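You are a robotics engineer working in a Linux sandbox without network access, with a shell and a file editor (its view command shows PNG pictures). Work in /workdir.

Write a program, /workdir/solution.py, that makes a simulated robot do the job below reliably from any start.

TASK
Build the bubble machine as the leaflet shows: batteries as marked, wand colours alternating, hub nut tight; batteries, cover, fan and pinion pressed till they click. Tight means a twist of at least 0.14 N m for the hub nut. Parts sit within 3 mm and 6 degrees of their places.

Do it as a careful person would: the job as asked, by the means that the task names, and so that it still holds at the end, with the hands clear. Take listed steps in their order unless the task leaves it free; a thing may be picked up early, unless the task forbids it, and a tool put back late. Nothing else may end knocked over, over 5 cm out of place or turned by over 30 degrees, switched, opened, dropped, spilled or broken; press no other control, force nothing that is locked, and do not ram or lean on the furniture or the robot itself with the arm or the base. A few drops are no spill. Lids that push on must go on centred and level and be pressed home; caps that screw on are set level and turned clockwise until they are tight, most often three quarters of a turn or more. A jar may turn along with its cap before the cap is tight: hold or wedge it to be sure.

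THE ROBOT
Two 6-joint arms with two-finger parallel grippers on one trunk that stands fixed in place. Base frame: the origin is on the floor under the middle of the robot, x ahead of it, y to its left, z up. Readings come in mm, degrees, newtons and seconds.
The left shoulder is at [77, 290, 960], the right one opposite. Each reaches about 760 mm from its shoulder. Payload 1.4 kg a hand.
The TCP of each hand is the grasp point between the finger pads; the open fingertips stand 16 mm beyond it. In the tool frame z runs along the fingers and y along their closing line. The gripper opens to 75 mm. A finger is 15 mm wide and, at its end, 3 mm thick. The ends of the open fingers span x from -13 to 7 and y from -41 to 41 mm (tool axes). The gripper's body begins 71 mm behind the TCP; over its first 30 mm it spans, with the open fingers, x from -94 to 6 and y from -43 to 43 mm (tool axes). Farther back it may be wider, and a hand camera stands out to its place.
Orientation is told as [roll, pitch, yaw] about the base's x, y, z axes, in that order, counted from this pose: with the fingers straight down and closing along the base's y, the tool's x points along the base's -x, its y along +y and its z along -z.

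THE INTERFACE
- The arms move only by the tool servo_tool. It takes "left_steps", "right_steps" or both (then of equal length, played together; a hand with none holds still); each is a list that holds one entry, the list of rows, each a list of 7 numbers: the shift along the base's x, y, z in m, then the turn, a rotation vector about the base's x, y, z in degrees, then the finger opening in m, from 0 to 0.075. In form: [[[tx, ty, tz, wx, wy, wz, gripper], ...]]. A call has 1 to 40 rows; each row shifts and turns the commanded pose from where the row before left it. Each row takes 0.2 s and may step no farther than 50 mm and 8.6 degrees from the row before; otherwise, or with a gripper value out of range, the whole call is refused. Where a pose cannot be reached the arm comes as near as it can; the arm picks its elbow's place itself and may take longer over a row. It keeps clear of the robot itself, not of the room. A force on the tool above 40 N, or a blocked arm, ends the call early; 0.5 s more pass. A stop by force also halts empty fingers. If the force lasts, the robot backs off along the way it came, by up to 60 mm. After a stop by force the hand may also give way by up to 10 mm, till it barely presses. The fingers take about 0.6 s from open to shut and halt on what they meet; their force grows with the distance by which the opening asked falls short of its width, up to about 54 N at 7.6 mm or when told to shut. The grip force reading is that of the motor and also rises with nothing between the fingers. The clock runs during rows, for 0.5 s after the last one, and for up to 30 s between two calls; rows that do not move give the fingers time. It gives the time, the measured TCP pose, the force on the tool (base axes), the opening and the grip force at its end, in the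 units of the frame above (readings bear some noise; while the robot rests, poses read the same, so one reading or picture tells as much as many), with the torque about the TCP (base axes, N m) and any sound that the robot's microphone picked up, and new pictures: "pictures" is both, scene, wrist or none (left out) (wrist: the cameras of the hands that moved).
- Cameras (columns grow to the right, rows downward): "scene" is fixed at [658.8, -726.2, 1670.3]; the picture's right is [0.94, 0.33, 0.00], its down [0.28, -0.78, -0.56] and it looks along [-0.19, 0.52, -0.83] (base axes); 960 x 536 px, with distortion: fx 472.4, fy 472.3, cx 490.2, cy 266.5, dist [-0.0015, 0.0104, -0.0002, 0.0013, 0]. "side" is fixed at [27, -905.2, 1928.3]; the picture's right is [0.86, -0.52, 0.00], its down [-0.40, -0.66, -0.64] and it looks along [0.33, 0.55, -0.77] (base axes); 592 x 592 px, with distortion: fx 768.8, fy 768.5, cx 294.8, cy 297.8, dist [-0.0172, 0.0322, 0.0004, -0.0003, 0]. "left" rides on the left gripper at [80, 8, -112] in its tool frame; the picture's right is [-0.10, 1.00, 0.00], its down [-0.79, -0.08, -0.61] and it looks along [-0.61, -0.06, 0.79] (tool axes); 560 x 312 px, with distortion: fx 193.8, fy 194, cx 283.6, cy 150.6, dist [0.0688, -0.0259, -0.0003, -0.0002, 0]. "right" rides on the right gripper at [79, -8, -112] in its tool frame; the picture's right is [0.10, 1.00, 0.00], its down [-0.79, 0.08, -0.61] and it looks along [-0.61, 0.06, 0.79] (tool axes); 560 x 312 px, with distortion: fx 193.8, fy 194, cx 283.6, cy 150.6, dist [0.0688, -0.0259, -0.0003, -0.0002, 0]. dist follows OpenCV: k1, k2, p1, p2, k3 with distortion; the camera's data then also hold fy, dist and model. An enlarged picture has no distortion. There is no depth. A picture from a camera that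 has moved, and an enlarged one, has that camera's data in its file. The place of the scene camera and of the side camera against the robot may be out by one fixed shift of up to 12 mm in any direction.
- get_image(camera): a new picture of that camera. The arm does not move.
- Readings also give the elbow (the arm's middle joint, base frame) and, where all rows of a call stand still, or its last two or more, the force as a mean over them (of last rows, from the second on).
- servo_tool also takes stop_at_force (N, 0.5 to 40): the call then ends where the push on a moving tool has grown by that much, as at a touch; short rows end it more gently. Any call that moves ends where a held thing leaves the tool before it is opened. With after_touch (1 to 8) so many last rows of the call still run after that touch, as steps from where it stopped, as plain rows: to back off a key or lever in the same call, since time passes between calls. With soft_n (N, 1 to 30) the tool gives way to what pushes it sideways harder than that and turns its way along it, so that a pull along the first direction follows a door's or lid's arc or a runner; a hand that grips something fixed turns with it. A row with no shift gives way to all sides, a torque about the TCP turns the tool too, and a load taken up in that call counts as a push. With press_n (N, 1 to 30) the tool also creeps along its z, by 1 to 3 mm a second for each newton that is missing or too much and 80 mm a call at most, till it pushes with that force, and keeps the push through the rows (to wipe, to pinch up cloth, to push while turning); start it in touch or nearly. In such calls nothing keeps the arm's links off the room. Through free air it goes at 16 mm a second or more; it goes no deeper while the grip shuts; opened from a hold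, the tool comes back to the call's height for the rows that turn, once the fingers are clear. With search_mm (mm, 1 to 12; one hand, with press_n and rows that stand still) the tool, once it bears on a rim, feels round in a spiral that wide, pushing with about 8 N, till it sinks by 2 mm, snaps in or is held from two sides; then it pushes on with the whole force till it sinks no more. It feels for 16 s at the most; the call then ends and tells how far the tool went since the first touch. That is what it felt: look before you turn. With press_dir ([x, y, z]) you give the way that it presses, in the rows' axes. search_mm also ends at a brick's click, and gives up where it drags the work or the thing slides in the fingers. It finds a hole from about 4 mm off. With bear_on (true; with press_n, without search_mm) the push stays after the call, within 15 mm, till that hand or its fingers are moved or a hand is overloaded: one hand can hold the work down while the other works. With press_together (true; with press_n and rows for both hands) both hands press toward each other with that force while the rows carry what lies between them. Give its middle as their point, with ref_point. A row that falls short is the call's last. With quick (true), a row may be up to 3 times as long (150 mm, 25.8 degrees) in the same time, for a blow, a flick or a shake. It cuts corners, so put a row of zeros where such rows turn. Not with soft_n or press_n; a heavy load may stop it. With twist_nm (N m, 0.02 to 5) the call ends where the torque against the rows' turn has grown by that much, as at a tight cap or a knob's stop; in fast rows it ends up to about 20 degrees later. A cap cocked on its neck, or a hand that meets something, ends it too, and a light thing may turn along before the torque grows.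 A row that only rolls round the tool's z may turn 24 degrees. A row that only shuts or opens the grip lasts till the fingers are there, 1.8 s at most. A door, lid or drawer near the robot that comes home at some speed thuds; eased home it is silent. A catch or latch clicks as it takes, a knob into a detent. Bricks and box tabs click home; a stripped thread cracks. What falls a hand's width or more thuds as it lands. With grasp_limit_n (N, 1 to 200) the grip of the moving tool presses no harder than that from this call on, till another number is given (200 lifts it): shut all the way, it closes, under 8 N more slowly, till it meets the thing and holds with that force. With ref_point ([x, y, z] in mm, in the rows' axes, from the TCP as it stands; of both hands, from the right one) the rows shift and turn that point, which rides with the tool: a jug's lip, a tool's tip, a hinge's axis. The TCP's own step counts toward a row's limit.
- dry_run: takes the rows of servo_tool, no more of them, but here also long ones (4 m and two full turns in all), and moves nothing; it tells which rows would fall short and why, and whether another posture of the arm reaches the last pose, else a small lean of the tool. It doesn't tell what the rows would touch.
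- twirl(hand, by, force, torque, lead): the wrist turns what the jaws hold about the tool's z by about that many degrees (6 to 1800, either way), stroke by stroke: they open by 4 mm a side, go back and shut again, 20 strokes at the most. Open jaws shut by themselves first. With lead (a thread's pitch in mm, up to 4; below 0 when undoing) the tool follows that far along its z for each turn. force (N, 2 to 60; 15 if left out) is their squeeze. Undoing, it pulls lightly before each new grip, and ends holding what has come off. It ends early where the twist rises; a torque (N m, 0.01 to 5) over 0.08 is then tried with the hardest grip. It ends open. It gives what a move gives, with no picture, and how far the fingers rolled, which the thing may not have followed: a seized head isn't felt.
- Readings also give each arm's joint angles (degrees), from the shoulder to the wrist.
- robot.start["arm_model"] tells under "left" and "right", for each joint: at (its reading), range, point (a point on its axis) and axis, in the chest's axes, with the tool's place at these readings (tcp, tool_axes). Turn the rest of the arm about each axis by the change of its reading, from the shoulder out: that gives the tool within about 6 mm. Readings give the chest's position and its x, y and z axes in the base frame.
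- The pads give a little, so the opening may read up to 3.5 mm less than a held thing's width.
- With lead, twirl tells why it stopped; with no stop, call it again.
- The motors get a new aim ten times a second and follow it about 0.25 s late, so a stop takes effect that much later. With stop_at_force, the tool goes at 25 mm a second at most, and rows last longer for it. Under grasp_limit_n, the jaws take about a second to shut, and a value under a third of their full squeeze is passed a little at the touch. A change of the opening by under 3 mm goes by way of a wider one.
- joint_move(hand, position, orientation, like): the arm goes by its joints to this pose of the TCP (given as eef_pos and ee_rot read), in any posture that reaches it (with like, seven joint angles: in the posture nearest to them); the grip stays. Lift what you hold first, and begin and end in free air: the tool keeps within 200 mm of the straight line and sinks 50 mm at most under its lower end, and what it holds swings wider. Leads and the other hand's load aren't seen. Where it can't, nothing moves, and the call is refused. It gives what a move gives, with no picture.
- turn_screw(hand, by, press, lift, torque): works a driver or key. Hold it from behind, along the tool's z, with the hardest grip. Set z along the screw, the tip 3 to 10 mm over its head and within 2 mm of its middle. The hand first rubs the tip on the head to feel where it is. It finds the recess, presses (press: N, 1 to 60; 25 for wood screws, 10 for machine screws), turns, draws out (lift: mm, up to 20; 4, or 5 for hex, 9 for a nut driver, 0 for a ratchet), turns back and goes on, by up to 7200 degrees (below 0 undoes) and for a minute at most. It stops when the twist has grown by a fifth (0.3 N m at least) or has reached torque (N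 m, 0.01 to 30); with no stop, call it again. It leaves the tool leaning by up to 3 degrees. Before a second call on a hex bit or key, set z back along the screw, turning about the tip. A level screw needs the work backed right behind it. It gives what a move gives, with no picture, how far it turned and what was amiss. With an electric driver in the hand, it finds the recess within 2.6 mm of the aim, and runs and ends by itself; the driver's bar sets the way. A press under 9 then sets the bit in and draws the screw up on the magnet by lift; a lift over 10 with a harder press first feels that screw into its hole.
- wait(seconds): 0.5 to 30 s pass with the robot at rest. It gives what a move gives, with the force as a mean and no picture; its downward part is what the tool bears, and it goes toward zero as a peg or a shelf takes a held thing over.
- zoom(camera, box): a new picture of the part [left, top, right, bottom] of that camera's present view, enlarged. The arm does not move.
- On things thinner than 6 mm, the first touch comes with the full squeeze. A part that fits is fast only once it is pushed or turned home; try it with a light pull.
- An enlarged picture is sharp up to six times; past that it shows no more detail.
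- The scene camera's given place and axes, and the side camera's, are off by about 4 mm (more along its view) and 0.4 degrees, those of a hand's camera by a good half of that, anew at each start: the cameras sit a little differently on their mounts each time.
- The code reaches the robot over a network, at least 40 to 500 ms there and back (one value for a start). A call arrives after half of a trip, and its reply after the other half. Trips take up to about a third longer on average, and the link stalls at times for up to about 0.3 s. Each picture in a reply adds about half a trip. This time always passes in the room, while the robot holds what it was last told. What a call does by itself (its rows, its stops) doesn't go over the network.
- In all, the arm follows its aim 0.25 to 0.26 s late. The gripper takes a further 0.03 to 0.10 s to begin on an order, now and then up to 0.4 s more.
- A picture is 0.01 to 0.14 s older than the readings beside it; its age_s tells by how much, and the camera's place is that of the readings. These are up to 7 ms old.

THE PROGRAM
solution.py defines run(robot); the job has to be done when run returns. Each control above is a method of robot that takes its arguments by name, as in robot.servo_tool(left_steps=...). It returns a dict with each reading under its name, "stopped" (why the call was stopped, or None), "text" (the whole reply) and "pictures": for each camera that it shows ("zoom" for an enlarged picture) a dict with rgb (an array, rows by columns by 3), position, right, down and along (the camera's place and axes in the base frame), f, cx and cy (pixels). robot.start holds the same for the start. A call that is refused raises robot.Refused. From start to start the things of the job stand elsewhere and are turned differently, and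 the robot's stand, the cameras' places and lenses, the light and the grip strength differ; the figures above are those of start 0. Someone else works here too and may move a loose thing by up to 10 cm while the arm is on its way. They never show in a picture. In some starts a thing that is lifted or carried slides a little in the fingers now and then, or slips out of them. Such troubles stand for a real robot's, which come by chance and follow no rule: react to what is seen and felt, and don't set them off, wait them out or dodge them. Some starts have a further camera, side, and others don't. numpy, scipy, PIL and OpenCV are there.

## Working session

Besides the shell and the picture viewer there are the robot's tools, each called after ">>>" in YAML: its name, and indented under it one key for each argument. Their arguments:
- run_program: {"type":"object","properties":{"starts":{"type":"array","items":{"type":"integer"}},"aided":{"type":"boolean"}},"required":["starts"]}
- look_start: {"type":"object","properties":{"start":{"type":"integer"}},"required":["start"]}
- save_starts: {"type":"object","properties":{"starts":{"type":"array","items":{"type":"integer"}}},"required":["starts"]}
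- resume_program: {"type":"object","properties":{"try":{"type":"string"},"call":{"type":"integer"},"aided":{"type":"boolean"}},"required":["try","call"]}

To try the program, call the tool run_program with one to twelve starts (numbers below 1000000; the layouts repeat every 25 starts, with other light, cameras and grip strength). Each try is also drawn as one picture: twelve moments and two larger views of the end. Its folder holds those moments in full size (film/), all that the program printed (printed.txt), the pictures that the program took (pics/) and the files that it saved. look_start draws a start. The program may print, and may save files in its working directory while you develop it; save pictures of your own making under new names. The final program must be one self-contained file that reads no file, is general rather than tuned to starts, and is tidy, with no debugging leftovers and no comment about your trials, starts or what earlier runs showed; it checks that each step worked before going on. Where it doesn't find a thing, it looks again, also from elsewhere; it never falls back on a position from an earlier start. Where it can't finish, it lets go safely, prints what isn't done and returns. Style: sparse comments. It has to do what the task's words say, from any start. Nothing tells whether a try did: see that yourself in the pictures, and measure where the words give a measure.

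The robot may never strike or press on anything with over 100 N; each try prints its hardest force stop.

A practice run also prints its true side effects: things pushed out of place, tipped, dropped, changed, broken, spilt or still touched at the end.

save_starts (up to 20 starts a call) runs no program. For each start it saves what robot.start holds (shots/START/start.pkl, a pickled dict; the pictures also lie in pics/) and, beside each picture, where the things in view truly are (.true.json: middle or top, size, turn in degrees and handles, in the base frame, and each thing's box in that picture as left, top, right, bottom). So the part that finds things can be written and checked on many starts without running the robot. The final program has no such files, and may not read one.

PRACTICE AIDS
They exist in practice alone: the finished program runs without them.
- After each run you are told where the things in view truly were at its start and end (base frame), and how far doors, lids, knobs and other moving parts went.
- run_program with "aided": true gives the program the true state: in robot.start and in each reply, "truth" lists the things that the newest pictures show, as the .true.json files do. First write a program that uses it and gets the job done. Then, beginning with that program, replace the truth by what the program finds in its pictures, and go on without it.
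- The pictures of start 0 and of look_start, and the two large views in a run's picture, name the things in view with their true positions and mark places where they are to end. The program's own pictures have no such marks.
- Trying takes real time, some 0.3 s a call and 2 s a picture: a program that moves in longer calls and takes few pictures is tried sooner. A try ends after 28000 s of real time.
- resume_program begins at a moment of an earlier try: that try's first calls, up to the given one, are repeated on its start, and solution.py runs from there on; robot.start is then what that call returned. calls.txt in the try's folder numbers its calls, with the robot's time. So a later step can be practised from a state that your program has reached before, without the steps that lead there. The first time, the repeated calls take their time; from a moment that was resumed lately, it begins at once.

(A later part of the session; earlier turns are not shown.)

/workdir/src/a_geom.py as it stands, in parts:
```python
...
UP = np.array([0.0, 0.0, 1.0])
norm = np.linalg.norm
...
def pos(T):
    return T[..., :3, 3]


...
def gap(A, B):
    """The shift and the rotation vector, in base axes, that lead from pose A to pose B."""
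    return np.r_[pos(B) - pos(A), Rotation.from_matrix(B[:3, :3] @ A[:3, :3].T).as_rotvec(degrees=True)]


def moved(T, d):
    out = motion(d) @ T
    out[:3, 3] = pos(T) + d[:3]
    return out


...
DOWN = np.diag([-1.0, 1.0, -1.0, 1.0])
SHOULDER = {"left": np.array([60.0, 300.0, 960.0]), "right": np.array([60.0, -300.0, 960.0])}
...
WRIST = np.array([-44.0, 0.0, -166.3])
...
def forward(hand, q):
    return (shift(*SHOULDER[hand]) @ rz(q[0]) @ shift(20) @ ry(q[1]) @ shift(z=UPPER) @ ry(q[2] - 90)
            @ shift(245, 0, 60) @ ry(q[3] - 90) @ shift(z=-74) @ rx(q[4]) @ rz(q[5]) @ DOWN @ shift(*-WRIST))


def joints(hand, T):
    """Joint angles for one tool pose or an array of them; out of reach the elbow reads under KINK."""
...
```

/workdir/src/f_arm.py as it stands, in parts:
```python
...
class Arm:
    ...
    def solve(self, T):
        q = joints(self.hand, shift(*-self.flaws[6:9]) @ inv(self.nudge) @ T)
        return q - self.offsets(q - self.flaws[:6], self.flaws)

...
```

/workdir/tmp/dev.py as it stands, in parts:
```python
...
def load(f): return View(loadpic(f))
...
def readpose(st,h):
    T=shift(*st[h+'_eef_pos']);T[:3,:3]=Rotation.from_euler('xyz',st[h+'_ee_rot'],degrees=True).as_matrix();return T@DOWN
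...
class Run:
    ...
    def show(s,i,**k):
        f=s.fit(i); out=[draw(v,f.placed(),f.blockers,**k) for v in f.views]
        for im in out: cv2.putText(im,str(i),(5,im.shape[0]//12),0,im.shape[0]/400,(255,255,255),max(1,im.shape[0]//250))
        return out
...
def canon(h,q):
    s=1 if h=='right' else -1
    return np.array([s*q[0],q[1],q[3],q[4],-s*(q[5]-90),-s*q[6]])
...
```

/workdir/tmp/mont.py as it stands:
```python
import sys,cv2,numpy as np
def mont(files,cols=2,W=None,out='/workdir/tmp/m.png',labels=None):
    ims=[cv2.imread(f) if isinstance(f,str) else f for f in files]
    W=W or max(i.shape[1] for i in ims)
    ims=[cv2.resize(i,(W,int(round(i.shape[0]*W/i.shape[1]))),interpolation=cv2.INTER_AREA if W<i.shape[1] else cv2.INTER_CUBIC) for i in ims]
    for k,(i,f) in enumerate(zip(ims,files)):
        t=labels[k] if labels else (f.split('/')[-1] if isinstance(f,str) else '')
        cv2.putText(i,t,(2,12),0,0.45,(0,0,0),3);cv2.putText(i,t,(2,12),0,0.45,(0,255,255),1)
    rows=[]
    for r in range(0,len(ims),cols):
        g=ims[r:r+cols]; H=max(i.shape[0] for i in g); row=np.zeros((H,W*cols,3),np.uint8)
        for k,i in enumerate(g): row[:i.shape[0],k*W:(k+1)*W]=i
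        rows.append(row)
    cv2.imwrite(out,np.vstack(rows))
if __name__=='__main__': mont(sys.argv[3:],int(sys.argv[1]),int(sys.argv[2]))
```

>>> run_program:
  starts: [18]

```text
start 18: the program ran to its end; ended at 101 s after 83 calls; force stops 0; side effects: none; picture: runs/012_start18/film.png
truly, at the start (base frame, mm): fan motor middle [340.0, 289.0, 757.0], turned -110.0 degrees; gear motor middle [358.0, -70.0, 758.0], turned -85.0 degrees; fan duct middle [451.0, 230.0, 765.0], turned 174.0 degrees; small gear middle [521.0, 347.0, 749.0], turned -59.0 degrees; large gear middle [359.0, 218.0, 753.0], turned 56.0 degrees; wick holder middle [540.0, -298.0, 755.0], turned -62.0 degrees; foam wick middle [535.0, -550.0, 763.0], turned 42.0 degrees; wand hub middle [772.0, -461.0, 745.0], turned 167.0 degrees; yellow bubble wand middle [377.0, -547.0, 748.0], turned -87.0 degrees; pink bubble wand middle [444.0, -396.0, 748.0], turned -36.0 degrees; yellow bubble wand middle [386.0, -303.0, 748.0], turned -93.0 degrees; pink bubble wand middle [605.0, -498.0, 748.0], turned 60.0 degrees; yellow bubble wand middle [366.0, -473.0, 748.0], turned 165.0 degrees; pink bubble wand middle [543.0, -398.0, 748.0], turned 58.0 degrees; battery middle [394.0, 21.0, 747.0], turned -104.0 degrees; battery middle [328.0, 53.0, 747.0], turned -55.0 degrees
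truly, at the end (base frame, mm): fan motor middle [340.0, 289.0, 757.0], turned -110.0 degrees; gear motor middle [358.0, -70.0, 758.0], turned -85.0 degrees; fan duct middle [451.0, 230.0, 765.0], turned 174.0 degrees; small gear middle [521.0, 347.0, 749.0], turned -59.0 degrees; large gear middle [359.0, 218.0, 753.0], turned 56.0 degrees; wick holder middle [540.0, -298.0, 755.0], turned -62.0 degrees; foam wick middle [535.0, -550.0, 763.0], turned 42.0 degrees; wand hub middle [772.0, -461.0, 745.0], turned 167.0 degrees; yellow bubble wand middle [377.0, -547.0, 748.0], turned -87.0 degrees; pink bubble wand middle [444.0, -396.0, 748.0], turned -36.0 degrees; yellow bubble wand middle [386.0, -303.0, 748.0], turned -93.0 degrees; pink bubble wand middle [605.0, -498.0, 748.0], turned 60.0 degrees; yellow bubble wand middle [366.0, -473.0, 748.0], turned 165.0 degrees; pink bubble wand middle [543.0, -398.0, 748.0], turned 58.0 degrees; battery middle [394.0, 21.0, 747.0], turned -104.0 degrees; battery middle [328.0, 53.0, 747.0], turned -55.0 degrees
+0.1 [28.0, 28.0, 28.0, 28.0, 26.6, 26.6, 26.5, 26.5, 26.5, 24.8, 24.7, 24.6, 24.6, 24.6, 24.6, 24.5]
-0.1 [24.5, 24.5, 24.6, 24.6, 24.6, 24.6, 24.6, 24.5, 24.5, 24.5, 24.5, 24.6, 24.6, 27.4, 27.4, 27.4]
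0 [27.4, 27.4, 27.3, 27.3, 27.3]
0.001 [27.3, 27.3, 27.3, 27.3, 27.3, 27.3, 27.3, 27.3]
there+back [27.3, 27.3, 27.3, 27.3, 27.0, 27.4, 27.0, 26.5, 26.5, 26.5]
y1 [26.6, 26.5, 26.6, 27.5, 27.4, 27.4, 27.2, 27.2, 27.2, 27.3, 27.2, 27.3]
y1+still [27.3, 27.3, 27.3, 27.3, 27.2, 27.2, 27.2, 27.2, 27.2, 27.2]
20x0.04 [27.2, 27.2, 27.2, 27.2, 27.2]
calls 83 sim 101 wall 83 cpu 1
```

```bash
cd /workdir/tmp && cat > ik1.py <<'E'
from dev import *
from math import sin,cos,radians
def fkj(h,q):
    # q in rad; returns p (m), R, J
    def Y(a): c,s=cos(a),sin(a);return np.array([[c,0,s],[0,1,0],[-s,0,c]])
    def Z(a): c,s=cos(a),sin(a);return np.array([[c,-s,0],[s,c,0],[0,0,1]])
    def X(a): c,s=cos(a),sin(a);return np.array([[1,0,0],[0,c,-s],[0,s,c]])
    A=Z(q[0]);o1=SHOULDER[h];o2=o1+20*A[:,0];o3=o2+(A@Y(q[1]))[:,2]*264;o4=o3+A@Y(q[1]+q[2]-np.pi/2)@[245,0,60];B=A@Y(q[1]+q[2]+q[3]-np.pi);o5=o4-74*B[:,2];C=B@X(q[4]);R=C@Z(q[5])@DOWN[:3,:3];p=o5-R@WRIST
    ax=np.array([UP,A[:,1],A[:,1],A[:,1],B[:,0],C[:,2]]);O=np.array([o1,o2,o3,o4,o5,o5])
    return p/1000,R,np.vstack([np.cross(ax,(p-O)/1000).T,ax.T])
def rv(R): return .5*np.array([R[2,1]-R[1,2],R[0,2]-R[2,0],R[1,0]-R[0,1]])
def data(run,h,dr=2):
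    R=Run(run);n=int(R.dir.split('start')[1]);st=pickle.load(open(f'/workdir/shots/{n}/start.pkl','rb'));T=readpose(st,h);out=[]
    for k,name,a,r in R.L['calls']:
        if name=='servo_tool' and h+'_steps' in a:
            Ts=[]
            for row in a[h+'_steps'][0]:
                d=np.r_[np.round(row[:3],4)*1000,np.round(row[3:6],dr)];Ts+=[moved(T,d/2),moved(T,d)];T=Ts[-1]
            if r['stopped']: break
            out.append((Ts,canon(h,r[h+'_joint angles'])))
    return canon(h,st[h+'_joint angles']),out
def sim(h,D,lam,w,tp,tr,sub=1,its=30,off=np.zeros(6)):
    q=np.radians(D[0]);W=np.array([1,1,1,w,w,w]);out=[];p,R,J=fkj(h,q)
    for Ts,m in D[1]:
        Q=[]
        for T in (Ts if sub else Ts[1::2]):
            for it in range(its):
                e=np.r_[pos(T)/1000-p,rv(T[:3,:3]@R.T)]+off
                if norm(e[:3])<tp and norm(e[3:])<tr: break
                Jw=J*W[:,None];q=q+Jw.T@np.linalg.solve(Jw@Jw.T+lam**2*np.eye(6),e*W);p,R,J=fkj(h,q)
            Q.append(np.degrees(q))
        out.append(np.array(Q))
    return out
def resid(D,A,band):
    M=np.array([m for _,m in D[1]]);r=[]
    for k in range(2,len(A)):
        q=M[k-1]
        for a in A[k]: q=np.clip(q,a-band[1],a-band[0])
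        r.append(M[k]-q)
    return np.array(r)
def fitband(D,A):
    from scipy.optimize import least_squares
    b0=np.array([[-0.25,-0.55,-0.7,-0.4,-0.3,-0.25],[0.25,0.8,0.3,0.4,0.3,0.25]])
    M=np.array([m for _,m in D[1]]);E=np.array([a[-1] for a in A])
    s=least_squares(lambda b:(M[2:]-np.clip(M[1:-1],E[2:]-b[6:],E[2:]-b[:6])).ravel(),b0.ravel(),loss='soft_l1',f_scale=.2)
    return s.x.reshape(2,6)
if __name__=='__main__':
  h='left'
  for dr in (1,2,4):
    for run in ('011_start0','011_start18'):
        D=data(run,h,dr);A=sim(h,D,1e-4,1,1e-6,1e-6);b=fitband(D,A);print(dr,run,resid(D,A,b).std(0),b.ravel())
E
python ik1.py
```

```text
1 011_start0 [0.13 0.33 0.76 0.53 0.15 0.16] [-0.21 -0.99 -5.44  0.21 -2.02 -0.11  0.87  3.24 -0.2   3.31  0.34  1.29]
1 011_start18 [0.15 0.18 0.33 0.3  0.16 0.15] [-0.18 -0.83 -1.51 -0.13 -3.58 -0.42  0.93  1.4   0.29  1.43  0.33  1.24]
2 011_start0 [0.07 0.24 0.56 0.37 0.08 0.1 ] [-0.27 -1.25 -0.76 -0.42 -0.33 -0.26  0.26  0.79  0.32  0.38  0.34  0.24]
2 011_start18 [0.08 0.1  0.22 0.18 0.1  0.1 ] [-0.24 -0.99 -0.68 -0.44 -0.43 -0.28  0.25  0.76  0.58  0.17  0.33  0.29]
4 011_start0 [0.07 0.24 0.59 0.38 0.09 0.1 ] [-0.27 -1.38 -0.74 -0.57 -0.33 -0.3   0.25  0.74  0.7   0.34  0.36  0.22]
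4 011_start18 [0.08 0.11 0.22 0.19 0.09 0.11] [-0.22 -1.06 -0.71 -0.59 -0.5  -0.34  0.27  0.76  0.68  0.3   0.27  0.24]
```

```bash
cd /workdir/tmp && cat > ik2.py <<'E'
from ik1 import *
h='left';DS=[data(r,h) for r in ('011_start0','011_start18')]
b=np.array([[-0.25,-0.95,-0.7,-0.42,-0.33,-0.27],[0.25,0.78,0.5,0.35,0.33,0.27]])
rng=np.random.default_rng(int(sys.argv[1]));res=[];t0=time.time()
while time.time()-t0<150:
    p=[rng.choice(x) for x in ([.005,.01,.02,.03,.05,.07,.1],[.1,.2,.3,.5,1],[5e-4,5e-4,3e-4,1e-3],[1e-3,2e-3,3e-3,5e-3,1e-2],[0,1])]
    r=[np.sqrt((resid(D,sim(h,D,*p),b)**2).mean(0)) for D in DS]
    res.append((r[0][2]+2*r[1][2],p,r))
for s,p,r in sorted(res,key=lambda x:x[0])[:8]: print('%.3f'%s,[float(x) for x in p],*r)
print(len(res))
E
OMP_NUM_THREADS=1 python ik2.py 1 > o1.txt & OMP_NUM_THREADS=1 python ik2.py 2 >o2.txt; wait; cat o1.txt o2.txt
```

```text
0.994 [0.03, 1.0, 0.001, 0.001, 1.0] [0.07 0.24 0.56 0.37 0.08 0.1 ] [0.08 0.11 0.22 0.18 0.1  0.1 ]
0.994 [0.02, 0.3, 0.001, 0.01, 1.0] [0.07 0.24 0.56 0.36 0.08 0.1 ] [0.08 0.11 0.22 0.18 0.11 0.1 ]
0.994 [0.02, 0.3, 0.001, 0.01, 1.0] [0.07 0.24 0.56 0.36 0.08 0.1 ] [0.08 0.11 0.22 0.18 0.11 0.1 ]
0.995 [0.03, 0.3, 0.001, 0.001, 1.0] [0.07 0.25 0.56 0.36 0.08 0.1 ] [0.08 0.11 0.22 0.18 0.1  0.1 ]
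0.995 [0.02, 0.2, 0.001, 0.001, 1.0] [0.07 0.24 0.56 0.36 0.08 0.1 ] [0.08 0.11 0.22 0.18 0.1  0.1 ]
0.996 [0.02, 1.0, 0.001, 0.003, 1.0] [0.07 0.24 0.55 0.37 0.08 0.1 ] [0.08 0.11 0.22 0.18 0.11 0.1 ]
0.996 [0.01, 0.2, 0.001, 0.003, 1.0] [0.07 0.24 0.55 0.37 0.08 0.1 ] [0.08 0.11 0.22 0.18 0.11 0.1 ]
0.996 [0.01, 0.2, 0.001, 0.003, 1.0] [0.07 0.24 0.55 0.37 0.08 0.1 ] [0.08 0.11 0.22 0.18 0.11 0.1 ]
1167
0.993 [0.02, 1.0, 0.001, 0.01, 1.0] [0.07 0.24 0.55 0.37 0.08 0.1 ] [0.08 0.11 0.22 0.18 0.11 0.1 ]
0.994 [0.01, 0.1, 0.001, 0.001, 1.0] [0.07 0.24 0.55 0.37 0.08 0.1 ] [0.08 0.11 0.22 0.18 0.1  0.1 ]
0.994 [0.01, 0.1, 0.001, 0.001, 1.0] [0.07 0.24 0.55 0.37 0.08 0.1 ] [0.08 0.11 0.22 0.18 0.1  0.1 ]
0.994 [0.02, 0.5, 0.001, 0.005, 1.0] [0.07 0.24 0.55 0.37 0.08 0.1 ] [0.08 0.11 0.22 0.18 0.11 0.1 ]
0.994 [0.02, 0.5, 0.001, 0.01, 1.0] [0.07 0.24 0.55 0.37 0.08 0.1 ] [0.08 0.11 0.22 0.18 0.11 0.1 ]
0.994 [0.02, 0.5, 0.001, 0.005, 1.0] [0.07 0.24 0.55 0.37 0.08 0.1 ] [0.08 0.11 0.22 0.18 0.11 0.1 ]
0.994 [0.02, 0.5, 0.001, 0.01, 1.0] [0.07 0.24 0.55 0.37 0.08 0.1 ] [0.08 0.11 0.22 0.18 0.11 0.1 ]
0.994 [0.02, 0.3, 0.001, 0.005, 1.0] [0.07 0.24 0.56 0.36 0.08 0.1 ] [0.08 0.11 0.22 0.18 0.11 0.1 ]
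1067
```

```bash
cd /workdir/tmp && python - <<'E'
from ik1 import *
h='left'
D=data('012_start18',h);A=sim(h,D,1e-4,1,1e-6,1e-6)
prev=None
for k,(a,(Ts,m)) in enumerate(zip(A,D[1])):
    if prev is None or abs(m-prev).max()>.15: print(k,ff(a[-1]),'|',ff(m),'|',ff(gap(Ts[-1],forward(h,m))))
    prev=m
D=data('011_start0',h);A=sim(h,D,1e-4,1,1e-6,1e-6)
for k,(a,(Ts,m)) in enumerate(zip(A,D[1])):
    if k>168: print(k,ff(a[-1]),'|',ff(m),'|',ff(gap(Ts[-1],forward(h,m))),'|',ff(pos(Ts[-1])))
E
```

```text
0  -0.01  59.98  27.04  69.97  -0.01   0.00 |  -0.20  60.00  28.10  69.50   0.10   0.30 |  -1.20  -1.73  -5.25  -0.01   0.62   0.13
5  -0.01  60.45  26.12  70.41  -0.01   0.00 |  -0.20  60.10  26.60  70.00   0.10   0.30 |   0.54  -1.74   1.10  -0.01  -0.28   0.12
10  -0.01  60.95  25.14  70.89  -0.01   0.00 |  -0.10  60.70  24.80  70.90   0.10   0.30 |   1.05  -0.79   4.02  -0.02  -0.58   0.22
30  -0.01  60.16  26.68  70.14  -0.01   0.00 |  -0.10  60.50  27.40  70.10   0.00   0.20 |  -2.17  -1.00  -6.75  -0.06   1.02   0.09
50  -0.01  59.98  27.03  69.97  -0.01   0.00 |  -0.10  60.40  27.00  70.10   0.10   0.20 |  -0.72  -0.71  -3.79   0.03   0.52   0.13
51  -0.01  59.98  27.03  69.97  -0.01   0.00 |  -0.00  60.40  27.40  70.00   0.10   0.20 |  -1.48   0.24  -5.75   0.03   0.82   0.23
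52  -0.01  59.98  27.03  69.97  -0.01   0.00 |  -0.10  60.40  27.00  70.10   0.10   0.20 |  -0.72  -0.71  -3.79   0.03   0.52   0.13
53  -0.01  59.98  27.03  69.97  -0.01   0.00 |  -0.00  60.50  26.50  70.40   0.00   0.20 |  -0.58  -0.05  -2.42  -0.07   0.42   0.19
59  -0.01  59.98  27.03  69.97  -0.01   0.00 |  -0.10  60.30  27.50  70.10   0.00   0.20 |  -2.13  -1.00  -5.44  -0.06   0.92   0.09
62   0.10  59.98  27.03  69.97  -0.06  -0.10 |  -0.10  60.40  27.20  70.10   0.00   0.20 |  -1.31  -2.00  -4.82  -0.06   0.72   0.09
169 -18.32  60.48  35.57  74.46  -7.46 -29.10 | -18.20  61.10  35.50  74.70  -7.40 -29.00 |  -1.28   1.61  -4.87   0.30   0.75   0.22 | 536.10 142.00 879.20
170 -18.42  60.26  35.40  74.64  -7.56 -29.19 | -18.30  61.00  34.10  75.40  -7.40 -29.10 |   0.87   1.21  -0.53   0.20   0.15   0.23 | 535.90 140.90 881.80
171 -18.52  60.05  35.21  74.84  -7.65 -29.28 | -18.30  60.80  35.10  74.70  -7.40 -29.10 |   0.72   2.43  -5.81   0.37   0.43   0.44 | 535.70 139.80 884.40
172 -18.62  59.85  35.00  75.05  -7.74 -29.39 | -18.40  60.90  34.90  75.30  -7.40 -29.10 |  -1.23   3.32  -8.38   0.67   1.08   0.56 | 535.50 138.70 887.00
173 -18.72  59.66  34.77  75.27  -7.84 -29.49 | -18.50  60.90  34.40  75.70  -7.60 -29.20 |  -1.33   3.05  -8.81   0.60   1.21   0.55 | 535.30 137.60 889.60
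174 -18.83  59.48  34.52  75.50  -7.93 -29.59 | -18.60  60.50  34.00  75.60  -7.60 -29.20 |   0.87   2.56  -6.29   0.45   0.54   0.67 | 535.10 136.50 892.20
175 -18.93  59.31  34.25  75.74  -8.03 -29.70 | -18.60  60.10  34.60  75.40  -7.90 -29.50 |   0.23   3.23  -8.16   0.35   0.76   0.54 | 534.90 135.40 894.80
176 -19.04  59.10  34.07  75.93  -8.12 -29.80 | -18.70  60.20  33.40  76.40  -7.80 -29.50 |   0.20   3.83  -6.38   0.55   0.81   0.68 | 534.60 134.30 897.40
177 -19.14  58.89  33.86  76.14  -8.22 -29.90 | -18.80  60.10  33.40  76.40  -8.00 -29.80 |   0.31   3.65  -8.14   0.52   0.90   0.47 | 534.30 133.20 900.00
178 -19.25  58.70  33.64  76.35  -8.31 -29.99 | -19.00  59.90  33.50  76.40  -8.00 -29.80 |  -0.07   3.14  -9.50   0.63   0.99   0.49 | 534.00 132.10 902.60
179 -19.35  58.52  33.39  76.58  -8.40 -30.09 | -19.10  59.70  32.90  77.00  -8.20 -29.80 |  -0.50   2.94  -7.82   0.52   1.04   0.58 | 533.70 131.00 905.20
180 -19.46  58.35  33.12  76.82  -8.50 -30.19 | -19.20  59.30  32.70  76.90  -8.10 -30.20 |   1.28   3.19  -6.16   0.57   0.45   0.33 | 533.40 129.90 907.80
181 -19.56  58.18  32.87  77.03  -8.59 -30.29 | -19.20  59.20  32.80  76.90  -8.30 -30.10 |   1.11   3.76  -8.26   0.51   0.71   0.61 | 533.10 128.80 910.30
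182 -19.66  57.94  32.76  77.18  -8.69 -30.39 | -19.30  59.20  32.30  77.60  -8.30 -30.10 |  -0.02   4.37  -8.64   0.72   1.08   0.72 | 532.70 127.80 912.80
183 -19.76  57.71  32.63  77.34  -8.78 -30.50 | -19.40  57.90  33.60  76.60  -8.50 -30.40 |   1.14   3.76  -5.84   0.38   0.32   0.52 | 532.30 126.80 915.30
184 -19.86  57.49  32.48  77.51  -8.88 -30.60 | -19.60  57.90  33.60  76.80  -8.50 -30.40 |   0.15   3.39  -8.38   0.59   0.69   0.54 | 531.90 125.80 917.80
185 -19.96  57.28  32.31  77.69  -8.97 -30.71 | -19.70  58.00  31.60  78.10  -8.70 -30.70 |   1.07   2.86  -2.99   0.39   0.30   0.33 | 531.50 124.80 920.30
186 -20.06  57.08  32.12  77.88  -9.07 -30.81 | -19.80  58.00  30.90  78.80  -8.70 -30.60 |   0.38   3.25  -2.50   0.51   0.51   0.54 | 531.10 123.80 922.80
187 -20.16  56.89  31.91  78.09  -9.16 -30.92 | -19.90  57.10  32.20  78.10  -8.90 -30.70 |  -0.14   3.10  -3.12   0.38   0.45   0.52 | 530.70 122.80 925.30
188 -20.25  56.72  31.67  78.30  -9.26 -31.02 | -20.00  57.20  30.50  79.10  -9.00 -31.00 |   0.94   2.82   0.97   0.27   0.03   0.33 | 530.30 121.80 927.80
189 -20.36  56.49  31.53  78.46  -9.35 -31.12 | -20.10  57.00  31.10  78.50  -9.00 -30.90 |   1.85   2.66  -2.38   0.33   0.05   0.55 | 529.80 120.80 930.30
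```

```bash
cd /workdir/tmp && cat > ik3.py <<'E'
from ik1 import *
h='left'
b=np.array([[-0.25,-0.95,-0.7,-0.42,-0.33,-0.27],[0.25,0.78,0.5,0.35,0.33,0.27]])
def get(run):
    D=data(run,h);R=Run(run);P=np.array([readpose(c[3],h) for c in R.L['calls'] if 'left_steps' in c[2]]);C=np.array([Ts[-1] for Ts,m in D[1]]);M=np.array([m for _,m in D[1]]);return P,C,M
P,C,M=get('012_start18')
for k in list(range(1,33,1)): print(k,ff(pos(C[k])),ff(pos(P[k])),M[k,2]) if k in(1,4,5,9,10,16,29,30) else 0
for run in ('011_start0','011_start18'):
    P,C,M=get(run)
    def res(C):
        E=joints(h,C);return np.sqrt(((M[2:]-np.clip(M[1:-1],E[2:]-b[1],E[2:]-b[0]))**2).mean(0))
    print(run,res(C))
    for mode in (0,1):
        out=[]
        for o in itertools.product(np.arange(-.5,.5,.1),repeat=3):
            C2=C.copy();ref=np.roll(pos(P),1,0)*mode;C2[:,:3,3]=np.round(pos(C)+o-ref)+ref;r=res(C2);out.append((r[2]+3*r[0],o,r))
        print(mode,*[(np.array(x[1]),x[2]) for x in sorted(out,key=lambda x:x[0])[:2]])
    E=joints(h,C);r=(M[2:]-np.clip(M[1:-1],E[2:]-b[1],E[2:]-b[0]));mv=abs(E[2:]-E[1:-1]).max(1)>0
    X=np.c_[E[2:]-E[1:-1],E[1:-1]-M[1:-1],np.ones(len(r))][mv];c=np.linalg.lstsq(X,r[mv],rcond=None)[0];print(r[mv].std(0),(r[mv]-X@c).std(0));print(c.T);print(np.corrcoef(r[mv].T))
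    print('1-row',r[:72][mv[:72]].std(0),'5-row',r[72:143][mv[72:143]].std(0),'ramp',r[143:].std(0))
E
python ik3.py
```

```text
1 603.70 299.90 926.40 602.60 298.30 921.90 28.0
4 604.00 299.90 926.40 602.70 298.40 922.00 28.0
5 604.10 299.90 926.40 604.50 298.40 927.20 26.6
9 604.50 299.90 926.40 604.70 298.70 928.20 26.5
10 604.60 299.90 926.40 605.60 298.80 930.70 24.8
16 605.20 299.90 926.40 606.10 299.10 930.70 24.5
29 603.90 299.90 926.40 605.70 298.90 930.30 24.6
30 603.80 299.90 926.40 602.00 299.30 920.00 27.4
011_start0 [0.07 0.24 0.58 0.38 0.08 0.1 ]
0 (array([-0.2,  0.1,  0.4]), array([0.07, 0.27, 0.58, 0.36, 0.08, 0.11])) (array([-0.2,  0.2,  0.4]), array([0.07, 0.27, 0.58, 0.36, 0.08, 0.11]))
1 (array([ 0.1, -0.3, -0.5]), array([0.08, 0.25, 0.58, 0.38, 0.08, 0.1 ])) (array([ 0.1, -0.3, -0.4]), array([0.08, 0.25, 0.58, 0.39, 0.08, 0.1 ]))
[0.08 0.28 0.67 0.43 0.1  0.12] [0.07 0.26 0.6  0.4  0.09 0.11]
[[ 0.02  0.   -0.01 -0.    0.01 -0.04 -0.12 -0.    0.    0.03  0.    0.03 -0.  ]
 [-0.01  0.03 -0.02 -0.04 -0.05 -0.06 -0.01 -0.01 -0.06  0.07  0.05  0.02  0.04]
 [-0.2   0.03  0.15  0.15  0.32 -0.05  0.16  0.14  0.58  0.34  0.26 -0.2   0.04]
 [ 0.08 -0.05  0.02  0.06 -0.15  0.11 -0.19 -0.12 -0.17  0.18 -0.19  0.27 -0.  ]
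 [ 0.02  0.   -0.   -0.    0.01  0.05  0.03  0.    0.   -0.02 -0.03  0.04  0.01]
 [-0.02  0.01 -0.02 -0.02 -0.01  0.01 -0.04 -0.03 -0.03 -0.02  0.09  0.15  0.  ]]
[[ 1.   -0.14  0.06 -0.08 -0.24 -0.19]
 [-0.14  1.   -0.6   0.57 -0.02  0.06]
 [ 0.06 -0.6   1.   -0.82  0.09  0.06]
 [-0.08  0.57 -0.82  1.   -0.05  0.07]
 [-0.24 -0.02  0.09 -0.05  1.    0.29]
 [-0.19  0.06  0.06  0.07  0.29  1.  ]]
1-row [0.1  0.3  0.56 0.35 0.09 0.11] 5-row [0.09 0.31 0.75 0.44 0.11 0.12] ramp [0.05 0.22 0.67 0.48 0.09 0.12]
011_start18 [0.08 0.11 0.22 0.19 0.1  0.1 ]
0 (array([0.1, 0.1, 0.2]), array([0.08, 0.11, 0.21, 0.19, 0.11, 0.11])) (array([ 0.3, -0.4, -0.5]), array([0.08, 0.11, 0.21, 0.2 , 0.1 , 0.11]))
1 (array([-0. , -0.1,  0.4]), array([0.08, 0.11, 0.22, 0.19, 0.1 , 0.1 ])) (array([-0.1, -0.1,  0.4]), array([0.08, 0.12, 0.22, 0.19, 0.1 , 0.1 ]))
[0.09 0.12 0.25 0.22 0.11 0.11] [0.08 0.12 0.22 0.19 0.1  0.1 ]
[[ 0.1   0.01 -0.01 -0.01 -0.04 -0.04 -0.14 -0.    0.02 -0.01 -0.02 -0.01 -0.01]
 [ 0.01  0.   -0.01 -0.01  0.04 -0.03 -0.05  0.02  0.05 -0.02  0.05 -0.05  0.03]
 [-0.04  0.03  0.01 -0.02 -0.03 -0.14  0.07  0.06  0.11 -0.09  0.02  0.21 -0.05]
 [ 0.02 -0.04  0.01 -0.02  0.08 -0.04 -0.13  0.03 -0.03  0.1  -0.03 -0.28  0.09]
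 [-0.06 -0.01 -0.01 -0.01 -0.02  0.04  0.04  0.01 -0.03  0.01 -0.08 -0.01  0.03]
 [-0.05  0.01 -0.02 -0.04 -0.   -0.02  0.04  0.02  0.02 -0.06  0.04 -0.04 -0.  ]]
[[ 1.   -0.04 -0.05  0.03 -0.14 -0.27]
 [-0.04  1.   -0.27  0.34  0.1   0.09]
 [-0.05 -0.27  1.   -0.66 -0.07  0.19]
 [ 0.03  0.34 -0.66  1.    0.15 -0.09]
 [-0.14  0.1  -0.07  0.15  1.    0.13]
 [-0.27  0.09  0.19 -0.09  0.13  1.  ]]
1-row [0.11 0.14 0.22 0.21 0.11 0.13] 5-row [0.1  0.13 0.29 0.26 0.12 0.11] ramp [0.08 0.1  0.24 0.19 0.1  0.09]
```

```bash
cd /workdir/tmp && ls ../runs/010_start11/film; python - <<'E'
from dev import *
ims=[]
for n,ids in ((0,(23,29)),(1,(23,28)),(11,(23,29))):
    R=Run(f'010_start{n}')
    for i in ids: ims+=R.show(i,k=1)[:1 if i==23 else 2]
for n in (0,1,11):
    f=sorted(glob.glob(f'../runs/010_start{n}/film/*'))[-1]; ims.append(cv2.imread(f))
mont(ims,3,560)
E
```

```text
00_0s.png
01_15s.png
02_20s.png
03_35s.png
04_42s.png
05_55s.png
06_62s.png
07_79s.png
08_85s.png
09_97s.png
10_102s.png
11_113s.png
```

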